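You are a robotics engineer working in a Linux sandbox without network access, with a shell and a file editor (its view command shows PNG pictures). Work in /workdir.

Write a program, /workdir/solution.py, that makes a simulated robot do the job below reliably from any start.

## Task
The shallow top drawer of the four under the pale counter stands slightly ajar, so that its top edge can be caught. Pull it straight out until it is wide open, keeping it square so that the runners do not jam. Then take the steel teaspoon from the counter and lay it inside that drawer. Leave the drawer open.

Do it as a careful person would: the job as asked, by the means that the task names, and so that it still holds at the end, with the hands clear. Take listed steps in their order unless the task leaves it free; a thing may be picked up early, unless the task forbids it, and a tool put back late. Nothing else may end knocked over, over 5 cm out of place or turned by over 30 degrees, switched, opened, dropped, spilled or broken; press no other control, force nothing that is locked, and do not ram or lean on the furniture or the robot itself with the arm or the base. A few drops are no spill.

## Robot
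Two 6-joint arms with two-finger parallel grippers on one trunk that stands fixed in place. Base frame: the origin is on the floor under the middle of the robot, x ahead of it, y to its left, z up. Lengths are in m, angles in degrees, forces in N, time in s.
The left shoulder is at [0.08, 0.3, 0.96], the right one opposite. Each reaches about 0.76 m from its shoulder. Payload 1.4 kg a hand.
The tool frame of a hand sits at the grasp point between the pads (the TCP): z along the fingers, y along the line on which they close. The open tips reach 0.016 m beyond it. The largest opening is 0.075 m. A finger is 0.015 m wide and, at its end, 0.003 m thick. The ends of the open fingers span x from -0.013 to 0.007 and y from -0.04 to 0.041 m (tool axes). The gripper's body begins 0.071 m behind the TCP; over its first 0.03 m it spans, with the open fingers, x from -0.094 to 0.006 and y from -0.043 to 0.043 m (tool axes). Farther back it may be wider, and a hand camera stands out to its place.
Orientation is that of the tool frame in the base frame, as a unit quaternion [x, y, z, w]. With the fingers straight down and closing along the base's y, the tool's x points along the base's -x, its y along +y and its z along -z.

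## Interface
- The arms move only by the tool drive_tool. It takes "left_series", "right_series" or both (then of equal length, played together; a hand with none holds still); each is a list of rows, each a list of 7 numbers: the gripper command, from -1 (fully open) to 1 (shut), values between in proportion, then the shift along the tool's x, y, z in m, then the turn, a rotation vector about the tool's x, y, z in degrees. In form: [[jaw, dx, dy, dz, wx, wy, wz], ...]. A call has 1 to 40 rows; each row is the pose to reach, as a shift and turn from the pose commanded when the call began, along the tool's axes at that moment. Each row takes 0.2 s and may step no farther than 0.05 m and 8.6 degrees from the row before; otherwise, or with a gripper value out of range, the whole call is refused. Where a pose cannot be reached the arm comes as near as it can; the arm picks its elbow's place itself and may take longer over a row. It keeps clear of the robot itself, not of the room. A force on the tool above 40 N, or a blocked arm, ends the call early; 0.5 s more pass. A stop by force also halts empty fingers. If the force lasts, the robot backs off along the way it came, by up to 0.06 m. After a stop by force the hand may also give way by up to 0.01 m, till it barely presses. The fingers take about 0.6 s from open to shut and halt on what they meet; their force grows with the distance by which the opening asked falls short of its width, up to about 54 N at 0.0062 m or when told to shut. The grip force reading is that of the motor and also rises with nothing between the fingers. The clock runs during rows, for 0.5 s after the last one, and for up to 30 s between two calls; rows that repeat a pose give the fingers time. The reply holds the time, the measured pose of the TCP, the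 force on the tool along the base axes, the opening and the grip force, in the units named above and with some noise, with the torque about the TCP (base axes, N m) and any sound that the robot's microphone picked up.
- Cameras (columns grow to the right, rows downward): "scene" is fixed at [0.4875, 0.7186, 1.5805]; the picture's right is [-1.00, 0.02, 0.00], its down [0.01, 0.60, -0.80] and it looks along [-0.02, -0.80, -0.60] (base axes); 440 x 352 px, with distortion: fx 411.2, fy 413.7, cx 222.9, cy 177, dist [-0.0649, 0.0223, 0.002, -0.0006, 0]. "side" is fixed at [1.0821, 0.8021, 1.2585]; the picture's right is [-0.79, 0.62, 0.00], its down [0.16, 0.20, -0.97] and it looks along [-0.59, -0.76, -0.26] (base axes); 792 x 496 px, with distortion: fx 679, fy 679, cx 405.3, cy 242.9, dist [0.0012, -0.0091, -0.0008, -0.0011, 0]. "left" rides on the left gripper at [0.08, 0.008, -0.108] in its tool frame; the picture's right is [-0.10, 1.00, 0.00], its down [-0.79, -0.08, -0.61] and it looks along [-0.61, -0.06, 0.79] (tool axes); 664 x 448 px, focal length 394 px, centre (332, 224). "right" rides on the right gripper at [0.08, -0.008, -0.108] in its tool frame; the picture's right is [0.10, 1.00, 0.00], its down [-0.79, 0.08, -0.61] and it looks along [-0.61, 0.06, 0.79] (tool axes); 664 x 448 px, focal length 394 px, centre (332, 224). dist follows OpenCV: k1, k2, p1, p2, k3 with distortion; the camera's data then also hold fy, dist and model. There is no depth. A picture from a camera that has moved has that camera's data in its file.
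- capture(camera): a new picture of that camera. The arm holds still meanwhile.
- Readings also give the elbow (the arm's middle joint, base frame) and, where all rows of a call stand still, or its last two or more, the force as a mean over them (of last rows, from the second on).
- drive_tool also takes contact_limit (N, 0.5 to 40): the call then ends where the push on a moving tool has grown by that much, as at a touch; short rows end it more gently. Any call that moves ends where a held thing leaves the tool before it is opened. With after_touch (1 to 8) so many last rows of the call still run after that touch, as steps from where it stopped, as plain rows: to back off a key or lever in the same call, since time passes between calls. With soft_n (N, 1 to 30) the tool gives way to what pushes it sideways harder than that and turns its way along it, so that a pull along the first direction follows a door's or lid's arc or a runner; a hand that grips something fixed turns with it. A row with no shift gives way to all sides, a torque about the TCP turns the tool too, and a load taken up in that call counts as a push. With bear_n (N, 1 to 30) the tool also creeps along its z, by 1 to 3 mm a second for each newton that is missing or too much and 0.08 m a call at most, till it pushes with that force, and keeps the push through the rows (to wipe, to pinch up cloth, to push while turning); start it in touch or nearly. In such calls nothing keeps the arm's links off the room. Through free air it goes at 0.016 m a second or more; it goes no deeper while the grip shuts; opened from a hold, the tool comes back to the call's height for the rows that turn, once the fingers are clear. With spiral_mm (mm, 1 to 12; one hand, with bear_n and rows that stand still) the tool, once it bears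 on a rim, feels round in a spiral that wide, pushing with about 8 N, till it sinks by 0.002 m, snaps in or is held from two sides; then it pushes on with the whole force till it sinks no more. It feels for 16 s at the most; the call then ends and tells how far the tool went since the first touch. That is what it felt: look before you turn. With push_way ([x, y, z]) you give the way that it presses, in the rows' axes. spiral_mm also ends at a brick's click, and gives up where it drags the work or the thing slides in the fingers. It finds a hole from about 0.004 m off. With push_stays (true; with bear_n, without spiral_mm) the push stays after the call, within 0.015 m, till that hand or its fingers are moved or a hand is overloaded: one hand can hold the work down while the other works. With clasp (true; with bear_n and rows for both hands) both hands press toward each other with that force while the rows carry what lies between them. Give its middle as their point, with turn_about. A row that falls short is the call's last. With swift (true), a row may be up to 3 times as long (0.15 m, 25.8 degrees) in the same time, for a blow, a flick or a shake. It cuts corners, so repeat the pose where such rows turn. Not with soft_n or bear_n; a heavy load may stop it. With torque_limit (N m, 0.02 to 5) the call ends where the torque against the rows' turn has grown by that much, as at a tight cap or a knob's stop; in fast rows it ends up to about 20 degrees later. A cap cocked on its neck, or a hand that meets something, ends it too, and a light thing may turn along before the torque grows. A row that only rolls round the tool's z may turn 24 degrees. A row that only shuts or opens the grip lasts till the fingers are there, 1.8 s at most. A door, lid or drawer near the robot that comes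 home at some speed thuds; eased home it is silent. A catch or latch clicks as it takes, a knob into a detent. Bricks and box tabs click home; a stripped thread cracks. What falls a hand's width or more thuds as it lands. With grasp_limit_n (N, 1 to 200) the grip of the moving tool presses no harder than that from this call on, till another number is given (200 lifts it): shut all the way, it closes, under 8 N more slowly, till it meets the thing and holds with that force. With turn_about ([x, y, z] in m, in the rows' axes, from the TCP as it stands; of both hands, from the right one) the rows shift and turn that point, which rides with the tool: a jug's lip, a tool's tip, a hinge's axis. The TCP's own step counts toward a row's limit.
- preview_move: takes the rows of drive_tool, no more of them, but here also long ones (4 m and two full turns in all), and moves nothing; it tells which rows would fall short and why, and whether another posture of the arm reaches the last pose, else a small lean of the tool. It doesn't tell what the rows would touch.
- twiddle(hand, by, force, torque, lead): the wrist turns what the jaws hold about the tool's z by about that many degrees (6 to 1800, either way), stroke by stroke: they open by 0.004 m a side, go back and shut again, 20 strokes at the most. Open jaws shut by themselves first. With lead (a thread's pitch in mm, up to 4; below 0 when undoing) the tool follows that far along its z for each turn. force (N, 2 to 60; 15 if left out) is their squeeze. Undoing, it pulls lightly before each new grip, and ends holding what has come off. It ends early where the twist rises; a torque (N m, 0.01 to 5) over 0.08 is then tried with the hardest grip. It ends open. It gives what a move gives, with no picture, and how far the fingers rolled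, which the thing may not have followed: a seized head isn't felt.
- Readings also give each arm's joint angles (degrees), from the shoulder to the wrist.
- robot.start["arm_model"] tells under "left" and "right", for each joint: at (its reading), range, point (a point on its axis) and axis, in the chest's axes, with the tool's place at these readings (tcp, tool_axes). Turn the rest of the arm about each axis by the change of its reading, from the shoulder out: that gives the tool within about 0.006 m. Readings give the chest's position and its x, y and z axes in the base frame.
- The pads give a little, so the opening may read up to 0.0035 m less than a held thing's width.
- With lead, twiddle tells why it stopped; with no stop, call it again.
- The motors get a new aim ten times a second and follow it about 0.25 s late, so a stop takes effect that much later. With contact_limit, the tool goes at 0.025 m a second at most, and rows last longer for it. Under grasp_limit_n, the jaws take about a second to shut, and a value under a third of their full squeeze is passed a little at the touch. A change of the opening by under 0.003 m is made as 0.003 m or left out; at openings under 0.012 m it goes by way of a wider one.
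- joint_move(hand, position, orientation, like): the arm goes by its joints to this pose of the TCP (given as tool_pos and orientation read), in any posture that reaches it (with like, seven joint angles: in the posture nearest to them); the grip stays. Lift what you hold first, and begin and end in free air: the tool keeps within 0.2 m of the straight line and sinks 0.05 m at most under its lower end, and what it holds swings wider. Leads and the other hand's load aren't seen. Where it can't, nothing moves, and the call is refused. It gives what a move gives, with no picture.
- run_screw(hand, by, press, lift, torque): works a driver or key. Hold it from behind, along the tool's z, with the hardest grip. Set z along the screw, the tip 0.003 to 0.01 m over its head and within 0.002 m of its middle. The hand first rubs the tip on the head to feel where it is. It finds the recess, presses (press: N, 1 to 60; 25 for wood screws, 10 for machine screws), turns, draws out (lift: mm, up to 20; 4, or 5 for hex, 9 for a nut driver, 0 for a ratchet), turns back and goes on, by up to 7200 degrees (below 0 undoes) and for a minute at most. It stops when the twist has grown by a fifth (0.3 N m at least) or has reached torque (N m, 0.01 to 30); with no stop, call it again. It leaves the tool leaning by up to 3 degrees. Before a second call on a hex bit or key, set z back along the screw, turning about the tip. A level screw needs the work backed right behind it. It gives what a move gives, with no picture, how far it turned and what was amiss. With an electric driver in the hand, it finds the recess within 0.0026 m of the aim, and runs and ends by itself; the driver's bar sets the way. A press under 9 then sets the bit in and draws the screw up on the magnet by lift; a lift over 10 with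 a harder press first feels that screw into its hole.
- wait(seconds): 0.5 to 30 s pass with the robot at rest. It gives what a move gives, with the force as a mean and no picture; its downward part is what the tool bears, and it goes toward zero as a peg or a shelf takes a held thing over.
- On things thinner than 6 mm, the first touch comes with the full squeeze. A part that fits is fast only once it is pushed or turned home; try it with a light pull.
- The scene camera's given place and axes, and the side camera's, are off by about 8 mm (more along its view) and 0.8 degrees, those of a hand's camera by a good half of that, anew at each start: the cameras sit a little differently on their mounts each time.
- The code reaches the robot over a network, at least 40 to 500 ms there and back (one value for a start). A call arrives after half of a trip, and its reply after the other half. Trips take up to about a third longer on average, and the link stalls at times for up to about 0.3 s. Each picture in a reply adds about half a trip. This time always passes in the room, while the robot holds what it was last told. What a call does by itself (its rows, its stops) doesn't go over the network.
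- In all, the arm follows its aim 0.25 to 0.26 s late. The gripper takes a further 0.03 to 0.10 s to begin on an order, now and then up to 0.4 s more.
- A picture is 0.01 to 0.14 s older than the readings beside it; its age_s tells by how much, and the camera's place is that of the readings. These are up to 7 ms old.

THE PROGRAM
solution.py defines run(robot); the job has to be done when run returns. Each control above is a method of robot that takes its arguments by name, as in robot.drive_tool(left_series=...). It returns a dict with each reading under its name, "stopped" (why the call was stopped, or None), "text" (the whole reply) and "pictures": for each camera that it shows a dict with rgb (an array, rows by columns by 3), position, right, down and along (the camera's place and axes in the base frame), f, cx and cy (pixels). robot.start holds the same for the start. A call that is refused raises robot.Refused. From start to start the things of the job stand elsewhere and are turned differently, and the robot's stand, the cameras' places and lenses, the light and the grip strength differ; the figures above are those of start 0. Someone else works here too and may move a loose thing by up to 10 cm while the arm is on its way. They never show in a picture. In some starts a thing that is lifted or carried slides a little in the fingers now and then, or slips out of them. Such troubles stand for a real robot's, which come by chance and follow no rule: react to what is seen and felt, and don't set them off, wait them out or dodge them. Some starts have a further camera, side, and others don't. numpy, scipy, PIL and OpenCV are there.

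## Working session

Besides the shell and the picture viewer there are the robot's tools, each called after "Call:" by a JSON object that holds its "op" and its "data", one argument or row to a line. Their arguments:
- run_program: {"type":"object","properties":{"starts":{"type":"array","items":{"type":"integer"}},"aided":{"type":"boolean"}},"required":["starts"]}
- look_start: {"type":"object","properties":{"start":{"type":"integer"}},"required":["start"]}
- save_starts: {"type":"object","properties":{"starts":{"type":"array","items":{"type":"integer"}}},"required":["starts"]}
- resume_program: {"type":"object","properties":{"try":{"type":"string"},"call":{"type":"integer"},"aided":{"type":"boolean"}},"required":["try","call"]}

Start 0 reads:
t: 0.0
left_tool_pos: [0.3971, 0.2998, 0.8852]
left_orientation: [0.005, 1.0, 0.003, 0.002]
left_ft_force: [0.2, -0.2, -0.8]
left_wrist_torque: [0.0, 0.01, -0.04]
left_opening: 0.0751
left_grasp_force: 0.1
left_joint angles: [0.3, 26.6, 0.0, 93.3, 59.9, 90.4, -0.3]
left_elbow: [0.198, 0.2991, 1.1959]
right_tool_pos: [0.399, -0.3, 0.885]
right_orientation: [-0.004, 1.0, -0.004, 0.005]
right_ft_force: [-0.4, 1.3, -0.8]
right_wrist_torque: [-0.04, -0.01, 0.0]
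right_opening: 0.0751
right_grasp_force: 0.0
right_joint angles: [0.3, 26.7, 0.0, 93.2, 59.6, 90.5, -0.2]
right_elbow: [0.1991, -0.2991, 1.1959]
chest position: [-0.0, 0.0001, 0.9599]
chest axes: [[1.0, 0.0, 0.0], [0.0, 1.0, 0.0], [0.0, 0.0, 1.0]]
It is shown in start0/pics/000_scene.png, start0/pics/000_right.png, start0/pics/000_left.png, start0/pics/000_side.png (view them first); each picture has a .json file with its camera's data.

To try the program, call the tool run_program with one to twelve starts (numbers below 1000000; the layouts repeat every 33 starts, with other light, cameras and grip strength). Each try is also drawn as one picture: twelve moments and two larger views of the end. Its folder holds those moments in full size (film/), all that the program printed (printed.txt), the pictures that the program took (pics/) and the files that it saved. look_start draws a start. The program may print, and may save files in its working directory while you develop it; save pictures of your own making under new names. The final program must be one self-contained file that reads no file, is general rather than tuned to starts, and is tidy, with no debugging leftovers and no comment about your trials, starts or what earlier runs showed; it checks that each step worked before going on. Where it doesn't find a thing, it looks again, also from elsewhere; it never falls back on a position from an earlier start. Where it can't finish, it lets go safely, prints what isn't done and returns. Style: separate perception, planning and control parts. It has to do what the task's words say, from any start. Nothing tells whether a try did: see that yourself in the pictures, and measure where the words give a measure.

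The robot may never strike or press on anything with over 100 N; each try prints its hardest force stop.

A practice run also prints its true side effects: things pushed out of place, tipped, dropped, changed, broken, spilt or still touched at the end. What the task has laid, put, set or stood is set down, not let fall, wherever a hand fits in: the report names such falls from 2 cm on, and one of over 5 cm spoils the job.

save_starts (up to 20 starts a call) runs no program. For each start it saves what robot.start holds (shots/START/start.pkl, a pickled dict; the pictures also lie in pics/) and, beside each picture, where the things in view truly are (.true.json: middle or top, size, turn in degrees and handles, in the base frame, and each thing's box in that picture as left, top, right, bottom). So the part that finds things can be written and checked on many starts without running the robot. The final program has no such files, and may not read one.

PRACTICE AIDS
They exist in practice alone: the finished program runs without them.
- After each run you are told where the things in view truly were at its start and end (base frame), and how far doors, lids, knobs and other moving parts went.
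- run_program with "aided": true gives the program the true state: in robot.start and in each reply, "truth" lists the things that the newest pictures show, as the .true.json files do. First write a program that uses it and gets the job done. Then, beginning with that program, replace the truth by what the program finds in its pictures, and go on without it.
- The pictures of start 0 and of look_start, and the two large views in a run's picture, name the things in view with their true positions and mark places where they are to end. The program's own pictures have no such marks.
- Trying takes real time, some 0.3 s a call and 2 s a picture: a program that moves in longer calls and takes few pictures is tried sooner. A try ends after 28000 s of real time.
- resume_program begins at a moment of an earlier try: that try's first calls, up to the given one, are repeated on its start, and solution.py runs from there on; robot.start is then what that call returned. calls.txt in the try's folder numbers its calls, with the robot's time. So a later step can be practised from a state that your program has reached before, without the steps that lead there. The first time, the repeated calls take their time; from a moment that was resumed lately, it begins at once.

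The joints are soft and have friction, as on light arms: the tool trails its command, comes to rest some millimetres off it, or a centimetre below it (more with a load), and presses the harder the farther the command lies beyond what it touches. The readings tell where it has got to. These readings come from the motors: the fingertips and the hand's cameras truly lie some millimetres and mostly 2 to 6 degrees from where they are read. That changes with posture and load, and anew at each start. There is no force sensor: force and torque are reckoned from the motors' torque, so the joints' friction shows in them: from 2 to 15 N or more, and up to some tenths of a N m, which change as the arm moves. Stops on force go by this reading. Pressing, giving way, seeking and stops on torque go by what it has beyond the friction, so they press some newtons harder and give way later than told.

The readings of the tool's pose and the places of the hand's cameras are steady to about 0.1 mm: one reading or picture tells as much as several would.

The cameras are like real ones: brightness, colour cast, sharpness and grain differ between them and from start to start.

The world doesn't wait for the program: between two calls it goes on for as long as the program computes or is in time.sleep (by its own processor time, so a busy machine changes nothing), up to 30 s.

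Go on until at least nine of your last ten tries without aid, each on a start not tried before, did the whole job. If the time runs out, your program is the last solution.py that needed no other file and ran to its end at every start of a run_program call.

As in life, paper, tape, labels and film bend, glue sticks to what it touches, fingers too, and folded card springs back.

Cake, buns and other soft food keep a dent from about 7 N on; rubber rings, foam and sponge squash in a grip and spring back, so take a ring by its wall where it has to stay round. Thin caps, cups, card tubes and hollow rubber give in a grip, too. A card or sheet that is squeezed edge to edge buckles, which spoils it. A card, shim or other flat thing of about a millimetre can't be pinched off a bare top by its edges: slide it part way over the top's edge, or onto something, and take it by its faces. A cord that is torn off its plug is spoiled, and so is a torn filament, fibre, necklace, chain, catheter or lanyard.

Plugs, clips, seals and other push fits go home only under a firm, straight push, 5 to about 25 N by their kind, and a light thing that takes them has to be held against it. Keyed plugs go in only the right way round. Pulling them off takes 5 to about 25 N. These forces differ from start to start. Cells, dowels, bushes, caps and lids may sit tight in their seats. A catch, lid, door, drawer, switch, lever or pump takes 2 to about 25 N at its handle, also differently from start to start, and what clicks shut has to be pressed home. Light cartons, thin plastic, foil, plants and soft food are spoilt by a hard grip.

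```bash
cd /workdir; ls -laR . | head -60; for f in start0/pics/*.json; do echo $f; cat $f; echo; done; nproc; free -g; python3 -V; pip list 2>/dev/null
```

```text
.:
total 16
drwxr-xr-x  4 agent agent 4096 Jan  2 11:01 .
drwxr-xr-x 22 root  root  4096 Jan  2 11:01 ..
drwxr-xr-x  2 agent agent 4096 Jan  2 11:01 pics
drwxr-xr-x  3 agent agent 4096 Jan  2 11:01 start0

./pics:
total 8
drwxr-xr-x 2 agent agent 4096 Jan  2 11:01 .
drwxr-xr-x 4 agent agent 4096 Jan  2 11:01 ..

./start0:
total 12
drwxr-xr-x 3 agent agent 4096 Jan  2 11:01 .
drwxr-xr-x 4 agent agent 4096 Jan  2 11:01 ..
drwxr-xr-x 2 agent agent 4096 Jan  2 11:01 pics

./start0/pics:
total 1352
drwxr-xr-x 2 agent agent   4096 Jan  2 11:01 .
drwxr-xr-x 3 agent agent   4096 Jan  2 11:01 ..
-rw-r--r-- 1 agent agent    198 Jan  1  1970 000_left.json
-rw-r--r-- 1 agent agent 336835 Jan  1  1970 000_left.png
-rw-r--r-- 1 agent agent    199 Jan  1  1970 000_right.json
-rw-r--r-- 1 agent agent 300833 Jan  1  1970 000_right.png
-rw-r--r-- 1 agent agent    276 Jan  1  1970 000_scene.json
-rw-r--r-- 1 agent agent 202591 Jan  1  1970 000_scene.png
-rw-r--r-- 1 agent agent    276 Jan  1  1970 000_side.json
-rw-r--r-- 1 agent agent 508018 Jan  1  1970 000_side.png
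start0/pics/000_left.json
{"position": [0.3182, 0.3069, 0.9928], "right": [0.1068, 0.9942, 0.0082], "down": [0.7839, -0.0893, 0.6143], "along": [0.6115, -0.0592, -0.789], "f": 394.0, "cx": 332.0, "cy": 224.0, "age_s": 0.027}
start0/pics/000_right.json
{"position": [0.3168, -0.3081, 0.9918], "right": [-0.1048, 0.9944, -0.0086], "down": [0.7813, 0.0877, 0.618], "along": [0.6154, 0.0581, -0.7861], "f": 394.0, "cx": 332.0, "cy": 224.0, "age_s": 0.052}
start0/pics/000_scene.json
{"position": [0.4875, 0.7186, 1.5805], "right": [-0.9998, 0.0221, 0.0], "down": [0.0133, 0.6048, -0.7963], "along": [-0.0176, -0.7961, -0.6049], "f": 411.2, "cx": 222.9, "cy": 177.0, "fy": 413.7, "dist": [-0.0649, 0.0223, 0.002, -0.0006, 0], "model": "radial", "age_s": 0.044}
start0/pics/000_side.json
{"position": [1.0821, 0.8021, 1.2585], "right": [-0.7881, 0.6155, 0.0], "down": [0.1576, 0.2018, -0.9667], "along": [-0.595, -0.7619, -0.256], "f": 679.0, "cx": 405.3, "cy": 242.9, "fy": 679.0, "dist": [0.0012, -0.0091, -0.0008, -0.0011, 0], "model": "radial", "age_s": 0.022}
2
               total        used        free      shared  buff/cache   available
Mem:               3           0           3           0           0           3
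Swap:              0           0           0
Python 3.13.15
```

View /workdir/start0/pics/000_scene.png

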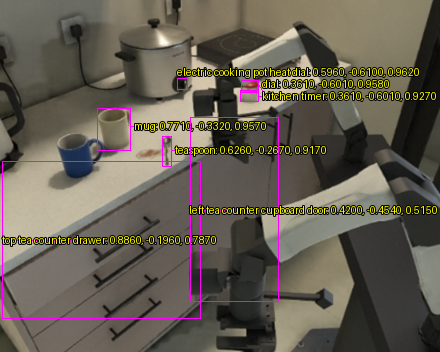

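View /workdir/start0/pics/000_side.png

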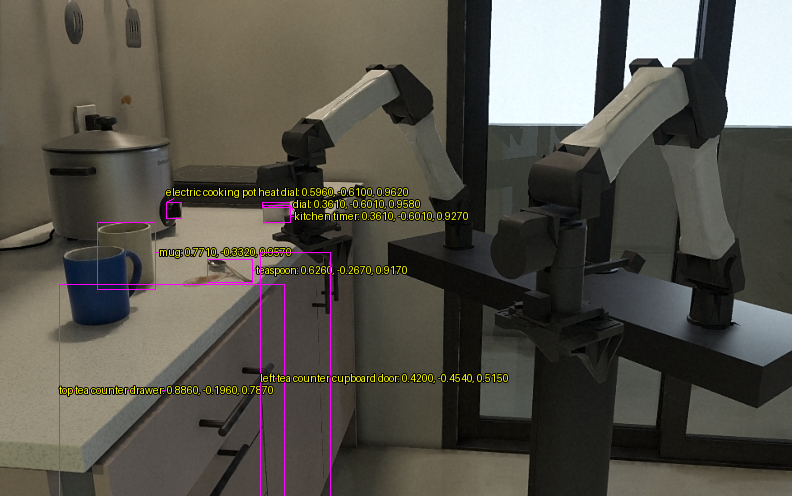

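View /workdir/start0/pics/000_left.png

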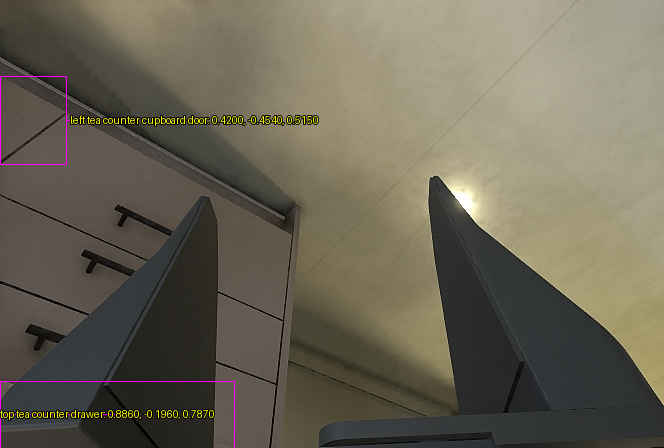

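View /workdir/start0/pics/000_right.png

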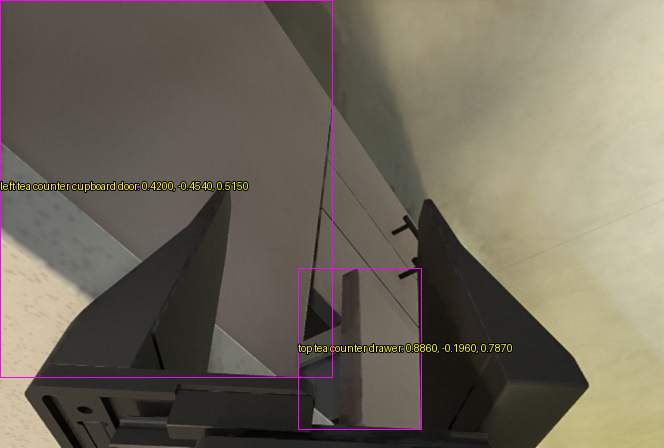

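Call:
{"op": "save_starts", "data": {
  "starts": [0,1,2,3,4,5,6,7,8,9,10,11,12,13,14,15,16,17,18,19]
}}

```text
shots/0: start.pkl, pics/000_scene.true.json, pics/000_right.true.json, pics/000_left.true.json, pics/000_side.true.json
shots/1: start.pkl, pics/000_scene.true.json, pics/000_right.true.json, pics/000_left.true.json, pics/000_side.true.json
shots/2: start.pkl, pics/000_scene.true.json, pics/000_right.true.json, pics/000_left.true.json, pics/000_side.true.json
shots/3: start.pkl, pics/000_scene.true.json, pics/000_right.true.json, pics/000_left.true.json, pics/000_side.true.json
shots/4: start.pkl, pics/000_scene.true.json, pics/000_right.true.json, pics/000_left.true.json, pics/000_side.true.json
shots/5: start.pkl, pics/000_scene.true.json, pics/000_right.true.json, pics/000_left.true.json, pics/000_side.true.json
shots/6: start.pkl, pics/000_scene.true.json, pics/000_right.true.json, pics/000_left.true.json, pics/000_side.true.json
shots/7: start.pkl, pics/000_scene.true.json, pics/000_right.true.json, pics/000_left.true.json, pics/000_side.true.json
shots/8: start.pkl, pics/000_scene.true.json, pics/000_right.true.json, pics/000_left.true.json, pics/000_side.true.json
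shots/9: start.pkl, pics/000_scene.true.json, pics/000_right.true.json, pics/000_left.true.json, pics/000_side.true.json
shots/10: start.pkl, pics/000_scene.true.json, pics/000_right.true.json, pics/000_left.true.json, pics/000_side.true.json
shots/11: start.pkl, pics/000_scene.true.json, pics/000_right.true.json, pics/000_left.true.json, pics/000_side.true.json
shots/12: start.pkl, pics/000_scene.true.json, pics/000_right.true.json, pics/000_left.true.json, pics/000_side.true.json
shots/13: start.pkl, pics/000_scene.true.json, pics/000_right.true.json, pics/000_left.true.json, pics/000_side.true.json
shots/14: start.pkl, pics/000_scene.true.json, pics/000_right.true.json, pics/000_left.true.json, pics/000_side.true.json
shots/15: start.pkl, pics/000_scene.true.json, pics/000_right.true.json, pics/000_left.true.json, pics/000_side.true.json
shots/16: start.pkl, pics/000_scene.true.json, pics/000_right.true.json, pics/000_left.true.json, pics/000_side.true.json
shots/17: start.pkl, pics/000_scene.true.json, pics/000_right.true.json, pics/000_left.true.json, pics/000_side.true.json
shots/18: start.pkl, pics/000_scene.true.json, pics/000_right.true.json, pics/000_left.true.json, pics/000_side.true.json
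shots/19: start.pkl, pics/000_scene.true.json, pics/000_right.true.json, pics/000_left.true.json, pics/000_side.true.json
```

```bash
cd /workdir; ls shots shots/0 shots/0/pics; cat shots/0/pics/*true.json; python3 -c "
import numpy, scipy, cv2, PIL; print(numpy.__version__, scipy.__version__, cv2.__version__, PIL.__version__)
import pickle; d=pickle.load(open('shots/0/start.pkl','rb'))
for k,v in d.items():
    if k!='pictures': print(k, v)
"; python3 -c "import matplotlib"; python3 -c "import torch"; python3 -c "import sklearn"; python3 -c "import skimage"; which gcc cc g++
```

```text
shots:
0
1
10
11
12
13
14
15
16
17
18
19
2
3
4
5
6
7
8
9

shots/0:
pics
start.pkl

shots/0/pics:
000_left.json
000_left.png
000_left.true.json
000_right.json
000_right.png
000_right.true.json
000_scene.json
000_scene.png
000_scene.true.json
000_side.json
000_side.png
000_side.true.json
{"time_s": 0.0, "things": [{"name": "top tea counter drawer", "centre": [0.886, -0.196, 0.787], "handles": [[0.713, -0.023, 0.805]], "moves": "slides", "axis": [-0.71, 0.71, 0.0], "now": 0.05, "shut_open": [0.0, 0.475], "box": [0, 381, 234, 448]}, {"name": "teaspoon", "centre": [0.626, -0.267, 0.917], "size": [0.14, 0.029, 0.014], "yaw": -86.0, "tilt": 0, "foot_top_z": [0.91, 0.924], "handles": [[0.624, -0.247, 0.917]]}, {"name": "kitchen timer", "centre": [0.361, -0.601, 0.927], "size": [0.062, 0.062, 0.034], "yaw": -135.0, "tilt": 0, "foot_top_z": [0.91, 0.944]}, {"name": "dial", "centre": [0.361, -0.601, 0.958], "moves": "turns", "axis": [0.0, 0.0, -1.0], "pivot": [0.361, -0.601, 0.949], "now": 0.0, "shut_open": [0.0, 355.0]}, {"name": "electric cooking pot heat dial", "centre": [0.596, -0.61, 0.962], "handles": [[0.597, -0.611, 0.962]], "moves": "turns", "axis": [-0.71, 0.71, 0.0], "pivot": [0.603, -0.617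, 0.962], "now": 210.0, "shut_open": [210.0, 0.0]}, {"name": "mug", "centre": [0.771, -0.332, 0.957], "size": [0.116, 0.078, 0.095], "yaw": -115.0, "tilt": 0, "foot_top_z": [0.91, 1.005], "handles": [[0.748, -0.381, 0.965]]}, {"name": "left tea counter cupboard door", "centre": [0.42, -0.454, 0.515], "handles": [[0.266, -0.542, 0.756]], "moves": "turns", "axis": [0.0, 0.0, -1.0], "pivot": [0.568, -0.293, 0.514], "now": 0.0, "shut_open": [0.0, 94.0], "box": [0, 76, 66, 164]}]}{"time_s": 0.0, "things": [{"name": "top tea counter drawer", "centre": [0.886, -0.196, 0.787], "handles": [[0.713, -0.023, 0.805]], "moves": "slides", "axis": [-0.71, 0.71, 0.0], "now": 0.05, "shut_open": [0.0, 0.475], "box": [298, 268, 421, 429]}, {"name": "teaspoon", "centre": [0.626, -0.267, 0.917], "size": [0.14, 0.029, 0.014], "yaw": -86.0, "tilt": 0, "foot_top_z": [0.91, 0.924], "handles": [[0.624, -0.247, 0.917]]}, {"name": "kitchen timer", "centre": [0.361, -0.601, 0.927], "size": [0.062, 0.062, 0.034], "yaw": -135.0, "tilt": 0, "foot_top_z": [0.91, 0.944]}, {"name": "dial", "centre": [0.361, -0.601, 0.958], "moves": "turns", "axis": [0.0, 0.0, -1.0], "pivot": [0.361, -0.601, 0.949], "now": 0.0, "shut_open": [0.0, 355.0]}, {"name": "electric cooking pot heat dial", "centre": [0.596, -0.61, 0.962], "handles": [[0.597, -0.611, 0.962]], "moves": "turns", "axis": [-0.71, 0.71, 0.0], "pivot": [0.603, -0.617, 0.962], "now": 210.0, "shut_open": [210.0, 0.0]}, {"name": "mug", "centre": [0.771, -0.332, 0.957], "size": [0.116, 0.078, 0.095], "yaw": -115.0, "tilt": 0, "foot_top_z": [0.91, 1.005], "handles": [[0.748, -0.381, 0.965]]}, {"name": "left tea counter cupboard door", "centre": [0.42, -0.454, 0.515], "handles": [[0.266, -0.542, 0.756]], "moves": "turns", "axis": [0.0, 0.0, -1.0], "pivot": [0.568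, -0.293, 0.514], "now": 0.0, "shut_open": [0.0, 94.0], "box": [0, 0, 332, 377]}]}{"time_s": 0.0, "things": [{"name": "top tea counter drawer", "centre": [0.886, -0.196, 0.787], "handles": [[0.713, -0.023, 0.805]], "moves": "slides", "axis": [-0.71, 0.71, 0.0], "now": 0.05, "shut_open": [0.0, 0.475], "box": [2, 161, 200, 318]}, {"name": "teaspoon", "centre": [0.626, -0.267, 0.917], "size": [0.14, 0.029, 0.014], "yaw": -86.0, "tilt": 0, "foot_top_z": [0.91, 0.924], "handles": [[0.624, -0.247, 0.917]], "box": [162, 136, 171, 166]}, {"name": "kitchen timer", "centre": [0.361, -0.601, 0.927], "size": [0.062, 0.062, 0.034], "yaw": -135.0, "tilt": 0, "foot_top_z": [0.91, 0.944], "box": [240, 90, 258, 101]}, {"name": "dial", "centre": [0.361, -0.601, 0.958], "moves": "turns", "axis": [0.0, 0.0, -1.0], "pivot": [0.361, -0.601, 0.949], "now": 0.0, "shut_open": [0.0, 355.0], "box": [241, 80, 258, 92]}, {"name": "electric cooking pot heat dial", "centre": [0.596, -0.61, 0.962], "handles": [[0.597, -0.611, 0.962]], "moves": "turns", "axis": [-0.71, 0.71, 0.0], "pivot": [0.603, -0.617, 0.962], "now": 210.0, "shut_open": [210.0, 0.0], "box": [177, 78, 187, 89]}, {"name": "mug", "centre": [0.771, -0.332, 0.957], "size": [0.116, 0.078, 0.095], "yaw": -115.0, "tilt": 0, "foot_top_z": [0.91, 1.005], "handles": [[0.748, -0.381, 0.965]], "box": [97, 108, 130, 150]}, {"name": "left tea counter cupboard door", "centre": [0.42, -0.454, 0.515], "handles": [[0.266, -0.542, 0.756]], "moves": "turns", "axis": [0.0, 0.0, -1.0], "pivot": [0.568, -0.293, 0.514], "now": 0.0, "shut_open": [0.0, 94.0], "box": [190, 117, 278, 301]}]}{"time_s": 0.0, "things": [{"name": "top tea counter drawer", "centre": [0.886, -0.196, 0.787], "handles": [[0.713, -0.023, 0.805]], "moves": "slides", "axis": [-0.71, 0.71,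 0.0], "now": 0.05, "shut_open": [0.0, 0.475], "box": [59, 284, 284, 500]}, {"name": "teaspoon", "centre": [0.626, -0.267, 0.917], "size": [0.14, 0.029, 0.014], "yaw": -86.0, "tilt": 0, "foot_top_z": [0.91, 0.924], "handles": [[0.624, -0.247, 0.917]], "box": [207, 259, 252, 282]}, {"name": "kitchen timer", "centre": [0.361, -0.601, 0.927], "size": [0.062, 0.062, 0.034], "yaw": -135.0, "tilt": 0, "foot_top_z": [0.91, 0.944], "box": [263, 205, 290, 222]}, {"name": "dial", "centre": [0.361, -0.601, 0.958], "moves": "turns", "axis": [0.0, 0.0, -1.0], "pivot": [0.361, -0.601, 0.949], "now": 0.0, "shut_open": [0.0, 355.0], "box": [262, 202, 289, 207]}, {"name": "electric cooking pot heat dial", "centre": [0.596, -0.61, 0.962], "handles": [[0.597, -0.611, 0.962]], "moves": "turns", "axis": [-0.71, 0.71, 0.0], "pivot": [0.603, -0.617, 0.962], "now": 210.0, "shut_open": [210.0, 0.0], "box": [166, 202, 181, 218]}, {"name": "mug", "centre": [0.771, -0.332, 0.957], "size": [0.116, 0.078, 0.095], "yaw": -115.0, "tilt": 0, "foot_top_z": [0.91, 1.005], "handles": [[0.748, -0.381, 0.965]], "box": [97, 222, 155, 289]}, {"name": "left tea counter cupboard door", "centre": [0.42, -0.454, 0.515], "handles": [[0.266, -0.542, 0.756]], "moves": "turns", "axis": [0.0, 0.0, -1.0], "pivot": [0.568, -0.293, 0.514], "now": 0.0, "shut_open": [0.0, 94.0], "box": [260, 252, 330, 500]}]}2.3.5 1.16.1 4.12.0 12.3.0
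stopped None
text t: 0.0
left_tool_pos: [0.3971, 0.2998, 0.8852]
left_orientation: [0.005, 1.0, 0.003, 0.002]
left_ft_force: [0.2, -0.2, -0.8]
left_wrist_torque: [0.0, 0.01, -0.04]
left_opening: 0.0751
left_grasp_force: 0.1
left_joint angles: [0.3, 26.6, 0.0, 93.3, 59.9, 90.4, -0.3]
left_elbow: [0.198, 0.2991, 1.1959]
right_tool_pos: [0.399, -0.3, 0.885]
right_orientation: [-0.004, 1.0, -0.004, 0.005]
right_ft_force: [-0.4, 1.3, -0.8]
right_wrist_torque: [-0.04, -0.01, 0.0]
right_opening: 0.0751
right_grasp_force: 0.0
right_joint angles: [0.3, 26.7, 0.0, 93.2, 59.6, 90.5, -0.2]
right_elbow: [0.1991, -0.2991, 1.1959]
chest position: [-0.0, 0.0001, 0.9599]
chest axes: [[1.0, 0.0, 0.0], [0.0, 1.0, 0.0], [0.0, 0.0, 1.0]]
t 0.0
left_tool_pos [0.3971, 0.2998, 0.8852]
left_orientation [0.005, 1.0, 0.003, 0.002]
left_ft_force [0.2, -0.2, -0.8]
left_wrist_torque [0.0, 0.01, -0.04]
left_opening 0.0751
left_grasp_force 0.1
left_joint angles [0.3, 26.6, 0.0, 93.3, 59.9, 90.4, -0.3]
left_elbow [0.198, 0.2991, 1.1959]
right_tool_pos [0.399, -0.3, 0.885]
right_orientation [-0.004, 1.0, -0.004, 0.005]
right_ft_force [-0.4, 1.3, -0.8]
right_wrist_torque [-0.04, -0.01, 0.0]
right_opening 0.0751
right_grasp_force 0.0
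right_joint angles [0.3, 26.7, 0.0, 93.2, 59.6, 90.5, -0.2]
right_elbow [0.1991, -0.2991, 1.1959]
chest position [-0.0, 0.0001, 0.9599]
chest axes [[1.0, 0.0, 0.0], [0.0, 1.0, 0.0], [0.0, 0.0, 1.0]]
arm_model {'left': {'at': [0.26, 26.64, 0.0, 93.31, 59.88, 90.43, -0.3], 'range': [[-148.0, 173.0], [-88.0, 118.0], [0.0, 0.0], [2.0, 175.0], [-88.0, 88.0], [2.0, 178.0], [-118.0, 118.0]], 'point': [[0.06, 0.3, -0.0409], [0.08, 0.2999, 0.0], [0.08, 0.2999, 0.0], [0.1984, 0.2994, 0.236], [0.4406, 0.2983, 0.1656], [0.4803, 0.2981, 0.0918], [0.4409, 0.2985, 0.0563]], 'axis': [[0.0, 0.0, -1.0], [0.0045, 1.0, 0.0], [0.0, 0.0, 0.0], [0.0045, 1.0, 0.0], [0.0045, 1.0, 0.0], [1.0, -0.0045, 0.0029], [-0.0029, -0.0074, 1.0]], 'slides': [False, False, False, False, False, False, False], 'tcp': [0.3973, 0.2999, -0.0748], 'tool_axes': [[-1.0, 0.0097, -0.0028], [0.0097, 0.9999, 0.0075], [0.0029, 0.0074, -1.0]]}, 'right': {'at': [0.29, 26.72, 0.0, 93.19, 59.62, 90.47, -0.16], 'range': [[-148.0, 173.0], [-88.0, 118.0], [0.0, 0.0], [2.0, 175.0], [-88.0, 88.0], [2.0, 178.0], [-118.0, 118.0]], 'point': [[0.06, -0.3, -0.0409], [0.08, -0.2999, 0.0], [0.08, -0.2999, 0.0], [0.1987, -0.2993, 0.2358], [0.441, -0.2981, 0.1656], [0.4811, -0.2979, 0.092], [0.4419, -0.2984, 0.0563]], 'axis': [[0.0, 0.0, 1.0], [-0.005, 1.0, 0.0], [0.0, 0.0, 0.0], [-0.005, 1.0, 0.0], [-0.005, 1.0, 0.0], [-1.0, -0.005, -0.0081], [0.0082, -0.0082, -0.9999]], 'slides': [False, False, False, False, False, False, False], 'tcp': [0.3989, -0.2998, -0.075], 'tool_axes': [[-0.9999, -0.0078, -0.0081], [-0.0078, 0.9999, -0.0083], [0.0082, -0.0082, -0.9999]]}}Traceback (most recent call last):
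  File "<string>", line 1, in <module>
    import matplotlib
ModuleNotFoundError: No module named 'matplotlib'
Traceback (most recent call last):
  File "<string>", line 1, in <module>
    import torch
ModuleNotFoundError: No module named 'torch'
Traceback (most recent call last):
  File "<string>", line 1, in <module>
    import sklearn
ModuleNotFoundError: No module named 'sklearn'
Traceback (most recent call last):
  File "<string>", line 1, in <module>
    import skimage
ModuleNotFoundError: No module named 'skimage'
which: no gcc in (/usr/local/sbin:/usr/local/bin:/usr/sbin:/usr/bin:/sbin:/bin)
which: no cc in (/usr/local/sbin:/usr/local/bin:/usr/sbin:/usr/bin:/sbin:/bin)
which: no g++ in (/usr/local/sbin:/usr/local/bin:/usr/sbin:/usr/bin:/sbin:/bin)
```

Call:
{"op": "save_starts", "data": {
  "starts": [20,21,22,23,24,25,26,27,28,29,30,31,32]
}}

```text
shots/20: start.pkl, pics/000_scene.true.json, pics/000_right.true.json, pics/000_left.true.json, pics/000_side.true.json
shots/21: start.pkl, pics/000_scene.true.json, pics/000_right.true.json, pics/000_left.true.json, pics/000_side.true.json
shots/22: start.pkl, pics/000_scene.true.json, pics/000_right.true.json, pics/000_left.true.json, pics/000_side.true.json
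shots/23: start.pkl, pics/000_scene.true.json, pics/000_right.true.json, pics/000_left.true.json, pics/000_side.true.json
shots/24: start.pkl, pics/000_scene.true.json, pics/000_right.true.json, pics/000_left.true.json, pics/000_side.true.json
shots/25: start.pkl, pics/000_scene.true.json, pics/000_right.true.json, pics/000_left.true.json, pics/000_side.true.json
shots/26: start.pkl, pics/000_scene.true.json, pics/000_right.true.json, pics/000_left.true.json, pics/000_side.true.json
shots/27: start.pkl, pics/000_scene.true.json, pics/000_right.true.json, pics/000_left.true.json, pics/000_side.true.json
shots/28: start.pkl, pics/000_scene.true.json, pics/000_right.true.json, pics/000_left.true.json, pics/000_side.true.json
shots/29: start.pkl, pics/000_scene.true.json, pics/000_right.true.json, pics/000_left.true.json, pics/000_side.true.json
shots/30: start.pkl, pics/000_scene.true.json, pics/000_right.true.json, pics/000_left.true.json, pics/000_side.true.json
shots/31: start.pkl, pics/000_scene.true.json, pics/000_right.true.json, pics/000_left.true.json, pics/000_side.true.json
shots/32: start.pkl, pics/000_scene.true.json, pics/000_right.true.json, pics/000_left.true.json, pics/000_side.true.json
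```

```bash
cd /workdir; cat > summ.py <<'E'
import json,pickle,glob,os,numpy as np,sys
for s in sorted(int(x) for x in os.listdir('shots')):
    d=pickle.load(open(f'shots/{s}/start.pkl','rb'))
    T=json.load(open(f'shots/{s}/pics/000_scene.true.json'))['things']
    t={x['name']:x for x in T}
    dr=t.get('top tea counter drawer');sp=t.get('teaspoon')
    p=d['pictures']
    print(s,list(p), 'scene',np.round(p['scene']['position'],2),p['scene']['rgb'].shape,round(p['scene']['f']))
    if dr: print('   dr',dr['handles'],dr['axis'],dr['now'],dr['shut_open'],'c',dr['centre'])
    if sp: print('   sp',sp['centre'],sp['size'],sp['yaw'],sp['tilt'],sp['handles'],sp.get('box'))
    print('   ',[n for n in t], d['left_tool_pos'],d['right_tool_pos'],d['chest position'])
E
python3 summ.py
```

```text
0 ['scene', 'right', 'left', 'side'] scene [0.49 0.72 1.58] (352, 440, 3) 411
   dr [[0.713, -0.023, 0.805]] [-0.71, 0.71, 0.0] 0.05 [0.0, 0.475] c [0.886, -0.196, 0.787]
   sp [0.626, -0.267, 0.917] [0.14, 0.029, 0.014] -86.0 0 [[0.624, -0.247, 0.917]] [162, 136, 171, 166]
    ['top tea counter drawer', 'teaspoon', 'kitchen timer', 'dial', 'electric cooking pot heat dial', 'mug', 'left tea counter cupboard door'] [0.3971, 0.2998, 0.8852] [0.399, -0.3, 0.885] [-0.0, 0.0001, 0.9599]
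1 ['scene', 'right', 'left', 'side'] scene [0.83 0.45 1.82] (352, 440, 3) 440
   dr [[0.678, 0.012, 0.805]] [-0.71, 0.71, 0.0] 0.05 [0.0, 0.475] c [0.851, -0.161, 0.787]
   sp [0.629, -0.165, 0.917] [0.14, 0.029, 0.014] -155.0 0 [[0.646, -0.156, 0.917]] [119, 165, 154, 209]
    ['top tea counter drawer', 'teaspoon', 'kitchen timer', 'dial', 'electric cooking pot heat dial', 'left tea counter cupboard door'] [0.3977, 0.2999, 0.8852] [0.3063, -0.3012, 0.8843] [-0.0, -0.0001, 0.9601]
2 ['scene', 'right', 'left', 'side'] scene [0.93 0.62 1.64] (352, 440, 3) 440
   dr [[0.678, 0.012, 0.805]] [-0.71, 0.71, 0.0] 0.05 [0.0, 0.475] c [0.851, -0.161, 0.787]
   sp [0.537, -0.232, 0.917] [0.14, 0.029, 0.014] 60.0 0 [[0.528, -0.249, 0.917]] [147, 157, 157, 188]
    ['top tea counter drawer', 'teaspoon', 'kitchen timer', 'dial', 'electric cooking pot heat dial', 'mug', 'left tea counter cupboard door'] [0.3994, 0.2983, 0.8835] [0.3032, -0.3004, 0.8842] [0.0001, 0.0001, 0.96]
3 ['scene', 'right', 'left', 'side'] scene [1.15 0.6  2.05] (352, 440, 3) 440
   dr [[0.678, 0.012, 0.805]] [-0.71, 0.71, 0.0] 0.05 [0.0, 0.475] c [0.851, -0.161, 0.787]
   sp [0.527, -0.251, 0.917] [0.14, 0.029, 0.014] -137.0 0 [[0.541, -0.238, 0.917]] [163, 160, 171, 191]
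    ['top tea counter drawer', 'teaspoon', 'kitchen timer', 'dial', 'electric cooking pot heat dial', 'mug', 'left tea counter cupboard door'] [0.3972, 0.2997, 0.885] [0.3059, -0.2979, 0.8847] [0.0001, 0.0001, 0.9601]
4 ['scene', 'right', 'left', 'side'] scene [0.75 0.57 1.76] (352, 440, 3) 440
   dr [[0.678, 0.012, 0.805]] [-0.71, 0.71, 0.0] 0.05 [0.0, 0.475] c [0.851, -0.161, 0.787]
   sp [0.575, -0.258, 0.917] [0.14, 0.029, 0.014] -29.0 0 [[0.558, -0.249, 0.917]] [138, 139, 191, 150]
    ['top tea counter drawer', 'teaspoon', 'kitchen timer', 'dial', 'mug', 'electric cooking pot heat dial', 'left tea counter cupboard door'] [0.3973, 0.2995, 0.8853] [0.3082, -0.3001, 0.8849] [-0.0, -0.0001, 0.96]
5 ['scene', 'right', 'left', 'side'] scene [1.29 0.43 1.54] (352, 440, 3) 378
   dr [[0.678, 0.012, 0.805]] [-0.71, 0.71, 0.0] 0.05 [0.0, 0.475] c [0.851, -0.161, 0.787]
   sp [0.647, -0.118, 0.917] [0.14, 0.029, 0.014] 50.0 0 [[0.635, -0.133, 0.917]] [135, 152, 153, 180]
    ['top tea counter drawer', 'teaspoon', 'kitchen timer', 'dial', 'electric cooking pot heat dial', 'left tea counter cupboard door'] [0.3984, 0.3005, 0.885] [0.3075, -0.3023, 0.8838] [0.0001, -0.0001, 0.96]
6 ['scene', 'right', 'left', 'side'] scene [0.27 0.46 1.76] (352, 440, 3) 349
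   dr [[0.678, -0.059, 0.805]] [-0.71, 0.71, 0.0] 0.05 [0.0, 0.475] c [0.851, -0.232, 0.787]
   sp [0.695, -0.18, 0.917] [0.14, 0.029, 0.014] 135.0 0 [[0.709, -0.194, 0.917]] [176, 110, 192, 140]
    ['top tea counter drawer', 'teaspoon', 'kitchen timer', 'dial', 'electric cooking pot heat dial', 'mug', 'left tea counter cupboard door'] [0.3976, 0.3, 0.8848] [0.396, -0.3007, 0.8844] [-0.0, 0.0001, 0.96]
7 ['scene', 'right', 'left', 'side'] scene [0.55 0.69 1.62] (352, 440, 3) 440
   dr [[0.713, -0.023, 0.805]] [-0.71, 0.71, 0.0] 0.05 [0.0, 0.475] c [0.886, -0.196, 0.787]
   sp [0.66, -0.205, 0.917] [0.14, 0.029, 0.014] 21.0 0 [[0.642, -0.212, 0.917]] [112, 148, 165, 165]
    ['top tea counter drawer', 'teaspoon', 'kitchen timer', 'dial', 'electric cooking pot heat dial', 'left tea counter cupboard door', 'mug'] [0.3971, 0.2997, 0.8853] [0.3959, -0.2996, 0.8845] [0.0001, 0.0001, 0.9599]
8 ['scene', 'right', 'left', 'side'] scene [0.63 0.57 1.78] (352, 440, 3) 373
   dr [[0.678, 0.083, 0.805]] [-0.71, 0.71, 0.0] 0.05 [0.0, 0.475] c [0.851, -0.09, 0.787]
   sp [0.486, -0.32, 0.917] [0.14, 0.029, 0.014] -23.0 0 [[0.468, -0.313, 0.917]] [137, 126, 179, 133]
    ['top tea counter drawer', 'teaspoon', 'kitchen timer', 'dial', 'electric cooking pot heat dial', 'mug', 'left tea counter cupboard door'] [0.397, 0.2986, 0.8845] [0.3018, -0.2432, 0.8852] [-0.0001, 0.0, 0.96]
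9 ['scene', 'right', 'left', 'side'] scene [0.41 0.58 1.71] (352, 440, 3) 402
   dr [[0.713, 0.047, 0.805]] [-0.71, 0.71, 0.0] 0.05 [0.0, 0.475] c [0.886, -0.126, 0.787]
   sp [0.689, -0.136, 0.917] [0.14, 0.029, 0.014] -160.0 0 [[0.707, -0.129, 0.917]] [132, 138, 184, 151]
    ['top tea counter drawer', 'teaspoon', 'kitchen timer', 'dial', 'electric cooking pot heat dial', 'left tea counter cupboard door'] [0.3978, 0.2985, 0.8857] [0.3071, -0.3007, 0.8846] [0.0002, 0.0001, 0.9599]
10 ['scene', 'right', 'left', 'side'] scene [0.7  0.75 1.55] (352, 440, 3) 430
   dr [[0.713, -0.023, 0.805]] [-0.71, 0.71, 0.0] 0.05 [0.0, 0.475] c [0.886, -0.196, 0.787]
   sp [0.6, -0.328, 0.917] [0.14, 0.029, 0.014] -170.0 0 [[0.619, -0.325, 0.917]] [115, 145, 162, 160]
    ['top tea counter drawer', 'teaspoon', 'kitchen timer', 'dial', 'mug', 'electric cooking pot heat dial', 'left tea counter cupboard door'] [0.3976, 0.2973, 0.8856] [0.3977, -0.2999, 0.8853] [-0.0002, 0.0001, 0.9599]
11 ['scene', 'right', 'left', 'side'] scene [0.75 0.55 1.76] (352, 440, 3) 419
   dr [[0.713, -0.023, 0.805]] [-0.71, 0.71, 0.0] 0.05 [0.0, 0.475] c [0.886, -0.196, 0.787]
   sp [0.542, -0.354, 0.917] [0.14, 0.029, 0.014] -3.0 0 [[0.523, -0.353, 0.917]] [143, 134, 186, 146]
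    ['top tea counter drawer', 'teaspoon', 'kitchen timer', 'dial', 'mug', 'electric cooking pot heat dial', 'left tea counter cupboard door'] [0.3931, 0.2983, 0.8882] [0.399, -0.2999, 0.8856] [-0.0001, -0.0001, 0.9599]
12 ['scene', 'right', 'left', 'side'] scene [1.34 0.88 1.66] (352, 440, 3) 440
   dr [[0.607, 0.012, 0.805]] [-0.71, 0.71, 0.0] 0.05 [0.0, 0.475] c [0.78, -0.161, 0.787]
   sp [0.536, -0.263, 0.917] [0.14, 0.029, 0.014] 40.0 0 [[0.521, -0.276, 0.917]] [127, 145, 139, 163]
    ['top tea counter drawer', 'teaspoon', 'kitchen timer', 'dial', 'electric cooking pot heat dial', 'left tea counter cupboard door', 'mug'] [0.3935, 0.2985, 0.8853] [0.2999, -0.2465, 0.8841] [0.0003, 0.0001, 0.9602]
13 ['scene', 'right', 'left', 'side'] scene [1.07 0.63 1.53] (352, 440, 3) 440
   dr [[0.643, -0.023, 0.805]] [-0.71, 0.71, 0.0] 0.05 [0.0, 0.475] c [0.816, -0.196, 0.787]
   sp [0.523, -0.287, 0.917] [0.14, 0.029, 0.014] -138.0 0 [[0.538, -0.274, 0.917]] [121, 170, 138, 200]
    ['top tea counter drawer', 'teaspoon', 'kitchen timer', 'dial', 'mug', 'electric cooking pot heat dial', 'left tea counter cupboard door'] [0.3971, 0.2974, 0.8848] [0.3058, -0.2988, 0.8842] [0.0001, -0.0, 0.9602]
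14 ['scene', 'right', 'left', 'side'] scene [1.44 0.56 1.89] (352, 440, 3) 440
   dr [[0.643, 0.047, 0.805]] [-0.71, 0.71, 0.0] 0.05 [0.0, 0.475] c [0.816, -0.126, 0.787]
   sp [0.625, -0.182, 0.917] [0.14, 0.029, 0.014] 134.0 0 [[0.639, -0.196, 0.917]] [137, 159, 179, 170]
    ['top tea counter drawer', 'teaspoon', 'top tea counter drawer inside', 'kitchen timer', 'dial', 'electric cooking pot heat dial', 'left tea counter cupboard door'] [0.3976, 0.3025, 0.8849] [0.2996, -0.246, 0.8842] [0.0001, -0.0, 0.96]
15 ['scene', 'right', 'left', 'side'] scene [1.48 0.42 1.91] (352, 440, 3) 440
   dr [[0.678, -0.059, 0.805]] [-0.71, 0.71, 0.0] 0.05 [0.0, 0.475] c [0.851, -0.232, 0.787]
   sp [0.526, -0.424, 0.917] [0.14, 0.029, 0.014] 37.0 0 [[0.511, -0.436, 0.917]] [126, 173, 134, 196]
    ['top tea counter drawer', 'teaspoon', 'mug', 'kitchen timer', 'dial', 'electric cooking pot heat dial', 'left tea counter cupboard door'] [0.3978, 0.2973, 0.8859] [0.3967, -0.3033, 0.8849] [0.0, 0.0001, 0.96]
16 ['scene', 'right', 'left', 'side'] scene [1.27 0.82 1.76] (352, 440, 3) 440
   dr [[0.643, -0.023, 0.805]] [-0.71, 0.71, 0.0] 0.05 [0.0, 0.475] c [0.816, -0.196, 0.787]
   sp [0.614, -0.203, 0.917] [0.14, 0.029, 0.014] -69.0 0 [[0.607, -0.185, 0.917]] [139, 154, 176, 169]
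    ['top tea counter drawer', 'teaspoon', 'kitchen timer', 'dial', 'electric cooking pot heat dial', 'left tea counter cupboard door'] [0.3987, 0.2981, 0.8849] [0.308, -0.3001, 0.8842] [-0.0001, -0.0, 0.96]
17 ['scene', 'right', 'left', 'side'] scene [0.72 0.74 1.56] (352, 440, 3) 440
   dr [[0.678, 0.012, 0.805]] [-0.71, 0.71, 0.0] 0.05 [0.0, 0.475] c [0.851, -0.161, 0.787]
   sp [0.631, -0.192, 0.917] [0.14, 0.029, 0.014] 42.0 0 [[0.616, -0.205, 0.917]] [99, 152, 135, 180]
    ['top tea counter drawer', 'teaspoon', 'kitchen timer', 'dial', 'electric cooking pot heat dial', 'left tea counter cupboard door'] [0.3973, 0.3, 0.886] [0.3072, -0.2995, 0.8846] [0.0001, 0.0, 0.9602]
18 ['scene', 'right', 'left', 'side'] scene [1.47 0.68 1.74] (352, 440, 3) 440
   dr [[0.643, 0.047, 0.805]] [-0.71, 0.71, 0.0] 0.05 [0.0, 0.475] c [0.816, -0.126, 0.787]
   sp [0.619, -0.095, 0.917] [0.14, 0.029, 0.014] 27.0 0 [[0.602, -0.104, 0.917]] [168, 149, 181, 175]
    ['top tea counter drawer', 'teaspoon', 'kitchen timer', 'dial', 'electric cooking pot heat dial', 'left tea counter cupboard door', 'mug'] [0.3975, 0.2967, 0.8844] [0.2996, -0.2459, 0.8839] [0.0, 0.0001, 0.9601]
19 ['scene', 'right', 'left', 'side'] scene [1.59 0.64 1.67] (352, 440, 3) 440
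   dr [[0.678, 0.083, 0.805]] [-0.71, 0.71, 0.0] 0.05 [0.0, 0.475] c [0.851, -0.09, 0.787]
   sp [0.606, -0.152, 0.917] [0.14, 0.029, 0.014] -145.0 0 [[0.622, -0.141, 0.917]] [149, 147, 157, 172]
    ['top tea counter drawer', 'teaspoon', 'kitchen timer', 'dial', 'electric cooking pot heat dial', 'left tea counter cupboard door'] [0.3965, 0.3008, 0.885] [0.2997, -0.2462, 0.8841] [0.0, 0.0, 0.96]
20 ['scene', 'right', 'left', 'side'] scene [1.08 0.75 1.91] (352, 440, 3) 440
   dr [[0.678, 0.012, 0.805]] [-0.71, 0.71, 0.0] 0.05 [0.0, 0.475] c [0.851, -0.161, 0.787]
   sp [0.416, -0.409, 0.917] [0.14, 0.029, 0.014] 31.0 0 [[0.4, -0.42, 0.917]] [154, 142, 173, 162]
    ['top tea counter drawer', 'teaspoon', 'kitchen timer', 'dial', 'mug', 'electric cooking pot heat dial', 'left tea counter cupboard door'] [0.3965, 0.3034, 0.8847] [0.3053, -0.2971, 0.884] [-0.0001, -0.0, 0.96]
21 ['scene', 'right', 'left', 'side'] scene [1.31 0.5  1.48] (352, 440, 3) 364
   dr [[0.713, 0.047, 0.805]] [-0.71, 0.71, 0.0] 0.05 [0.0, 0.475] c [0.886, -0.126, 0.787]
   sp [0.697, -0.134, 0.917] [0.14, 0.029, 0.014] -106.0 0 [[0.702, -0.116, 0.917]] [126, 143, 156, 167]
    ['top tea counter drawer', 'teaspoon', 'kitchen timer', 'dial', 'electric cooking pot heat dial', 'left tea counter cupboard door'] [0.3974, 0.2996, 0.8855] [0.3063, -0.2977, 0.8844] [0.0, 0.0, 0.96]
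22 ['scene', 'right', 'left', 'side'] scene [1.01 0.43 1.77] (352, 440, 3) 440
   dr [[0.678, -0.059, 0.805]] [-0.71, 0.71, 0.0] 0.05 [0.0, 0.475] c [0.851, -0.232, 0.787]
   sp [0.528, -0.303, 0.917] [0.14, 0.029, 0.014] -130.0 0 [[0.54, -0.288, 0.917]] [120, 171, 130, 210]
    ['top tea counter drawer', 'teaspoon', 'mug', 'kitchen timer', 'dial', 'electric cooking pot heat dial', 'left tea counter cupboard door'] [0.3971, 0.2977, 0.8871] [0.3975, -0.2991, 0.8856] [-0.0, -0.0, 0.96]
23 ['scene', 'right', 'left', 'side'] scene [1.19 0.57 1.52] (352, 440, 3) 393
   dr [[0.607, 0.012, 0.805]] [-0.71, 0.71, 0.0] 0.05 [0.0, 0.475] c [0.78, -0.161, 0.787]
   sp [0.543, -0.197, 0.917] [0.14, 0.029, 0.014] -40.0 0 [[0.528, -0.184, 0.917]] [141, 148, 189, 154]
    ['top tea counter drawer', 'teaspoon', 'kitchen timer', 'dial', 'electric cooking pot heat dial', 'left tea counter cupboard door', 'mug'] [0.3974, 0.2988, 0.8849] [0.3001, -0.2455, 0.8846] [0.0, 0.0002, 0.96]
24 ['scene', 'right', 'left', 'side'] scene [0.74 0.64 1.68] (352, 440, 3) 363
   dr [[0.749, 0.083, 0.805]] [-0.71, 0.71, 0.0] 0.05 [0.0, 0.475] c [0.922, -0.09, 0.787]
   sp [0.51, -0.315, 0.917] [0.14, 0.029, 0.014] -134.0 0 [[0.523, -0.301, 0.917]] [157, 123, 177, 150]
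    ['top tea counter drawer', 'teaspoon', 'kitchen timer', 'dial', 'electric cooking pot heat dial', 'left tea counter cupboard door', 'mug'] [0.3975, 0.2998, 0.8848] [0.305, -0.2996, 0.8838] [0.0001, -0.0, 0.9599]
25 ['scene', 'right', 'left', 'side'] scene [0.64 0.55 1.79] (352, 440, 3) 428
   dr [[0.713, -0.023, 0.805]] [-0.71, 0.71, 0.0] 0.05 [0.0, 0.475] c [0.886, -0.196, 0.787]
   sp [0.618, -0.283, 0.917] [0.14, 0.029, 0.014] -48.0 0 [[0.605, -0.269, 0.917]] [152, 139, 192, 163]
    ['top tea counter drawer', 'teaspoon', 'kitchen timer', 'dial', 'electric cooking pot heat dial', 'left tea counter cupboard door', 'mug'] [0.3938, 0.3015, 0.8893] [0.398, -0.301, 0.8847] [-0.0, 0.0001, 0.9598]
26 ['scene', 'right', 'left', 'side'] scene [0.53 0.72 1.6 ] (352, 440, 3) 436
   dr [[0.678, 0.012, 0.805]] [-0.71, 0.71, 0.0] 0.05 [0.0, 0.475] c [0.851, -0.161, 0.787]
   sp [0.616, -0.163, 0.917] [0.14, 0.029, 0.014] 19.0 0 [[0.598, -0.17, 0.917]] [106, 156, 161, 173]
    ['top tea counter drawer', 'teaspoon', 'kitchen timer', 'dial', 'electric cooking pot heat dial', 'left tea counter cupboard door'] [0.3945, 0.3013, 0.886] [0.3059, -0.2999, 0.8841] [0.0001, -0.0, 0.96]
27 ['scene', 'right', 'left', 'side'] scene [1.14 0.83 1.86] (352, 440, 3) 440
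   dr [[0.678, 0.012, 0.805]] [-0.71, 0.71, 0.0] 0.05 [0.0, 0.475] c [0.851, -0.161, 0.787]
   sp [0.614, -0.346, 0.917] [0.14, 0.029, 0.014] -159.0 0 [[0.633, -0.339, 0.917]] [128, 159, 155, 181]
    ['top tea counter drawer', 'teaspoon', 'kitchen timer', 'dial', 'electric cooking pot heat dial', 'left tea counter cupboard door'] [0.397, 0.2992, 0.8857] [0.3031, -0.3, 0.8849] [0.0, -0.0, 0.9598]
28 ['scene', 'right', 'left', 'side'] scene [0.73 0.97 1.77] (352, 440, 3) 440
   dr [[0.678, 0.012, 0.805]] [-0.71, 0.71, 0.0] 0.05 [0.0, 0.475] c [0.851, -0.161, 0.787]
   sp [0.454, -0.406, 0.917] [0.14, 0.029, 0.014] -166.0 0 [[0.473, -0.401, 0.917]] [161, 139, 195, 152]
    ['top tea counter drawer', 'teaspoon', 'kitchen timer', 'dial', 'mug', 'electric cooking pot heat dial', 'left tea counter cupboard door'] [0.3967, 0.3036, 0.8856] [0.3071, -0.3007, 0.8842] [0.0001, -0.0001, 0.9598]
29 ['scene', 'right', 'left', 'side'] scene [0.81 0.62 1.63] (352, 440, 3) 403
   dr [[0.678, 0.012, 0.805]] [-0.71, 0.71, 0.0] 0.05 [0.0, 0.475] c [0.851, -0.161, 0.787]
   sp [0.477, -0.418, 0.917] [0.14, 0.029, 0.014] -60.0 0 [[0.467, -0.401, 0.917]] [105, 133, 142, 148]
    ['top tea counter drawer', 'teaspoon', 'kitchen timer', 'dial', 'mug', 'electric cooking pot heat dial', 'left tea counter cupboard door'] [0.3981, 0.2974, 0.886] [0.3064, -0.3, 0.8845] [0.0, -0.0001, 0.96]
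30 ['scene', 'right', 'left', 'side'] scene [ 0.16 -0.6   1.76] (352, 440, 3) 418
   dr [[0.749, 0.012, 0.805]] [-0.71, 0.71, 0.0] 0.05 [0.0, 0.475] c [0.922, -0.161, 0.787]
   sp [0.482, -0.396, 0.917] [0.14, 0.029, 0.014] 177.0 0 [[0.502, -0.397, 0.917]] [274, 259, 329, 290]
    ['top tea counter drawer', 'teaspoon', 'kitchen timer', 'dial', 'mug', 'electric cooking pot heat dial', 'left tea counter cupboard door'] [0.3987, 0.2979, 0.887] [0.3984, -0.3006, 0.8857] [-0.0001, 0.0001, 0.9599]
31 ['scene', 'right', 'left', 'side'] scene [1.62 0.49 1.82] (352, 440, 3) 440
   dr [[0.749, 0.012, 0.805]] [-0.71, 0.71, 0.0] 0.05 [0.0, 0.475] c [0.922, -0.161, 0.787]
   sp [0.651, -0.211, 0.917] [0.14, 0.029, 0.014] -146.0 0 [[0.667, -0.2, 0.917]] [139, 151, 147, 179]
    ['top tea counter drawer', 'teaspoon', 'kitchen timer', 'dial', 'electric cooking pot heat dial', 'left tea counter cupboard door', 'mug'] [0.397, 0.3012, 0.8866] [0.3976, -0.3008, 0.8852] [-0.0, -0.0002, 0.9601]
32 ['scene', 'right', 'left', 'side'] scene [1.35 0.4  1.58] (352, 440, 3) 367
   dr [[0.713, -0.023, 0.805]] [-0.71, 0.71, 0.0] 0.05 [0.0, 0.475] c [0.886, -0.196, 0.787]
   sp [0.563, -0.27, 0.917] [0.14, 0.029, 0.014] 49.0 0 [[0.55, -0.285, 0.917]] [138, 137, 153, 158]
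    ['top tea counter drawer', 'teaspoon', 'kitchen timer', 'dial', 'mug', 'electric cooking pot heat dial', 'left tea counter cupboard door'] [0.3982, 0.2987, 0.8857] [0.3968, -0.2994, 0.8846] [0.0, -0.0001, 0.9601]
```

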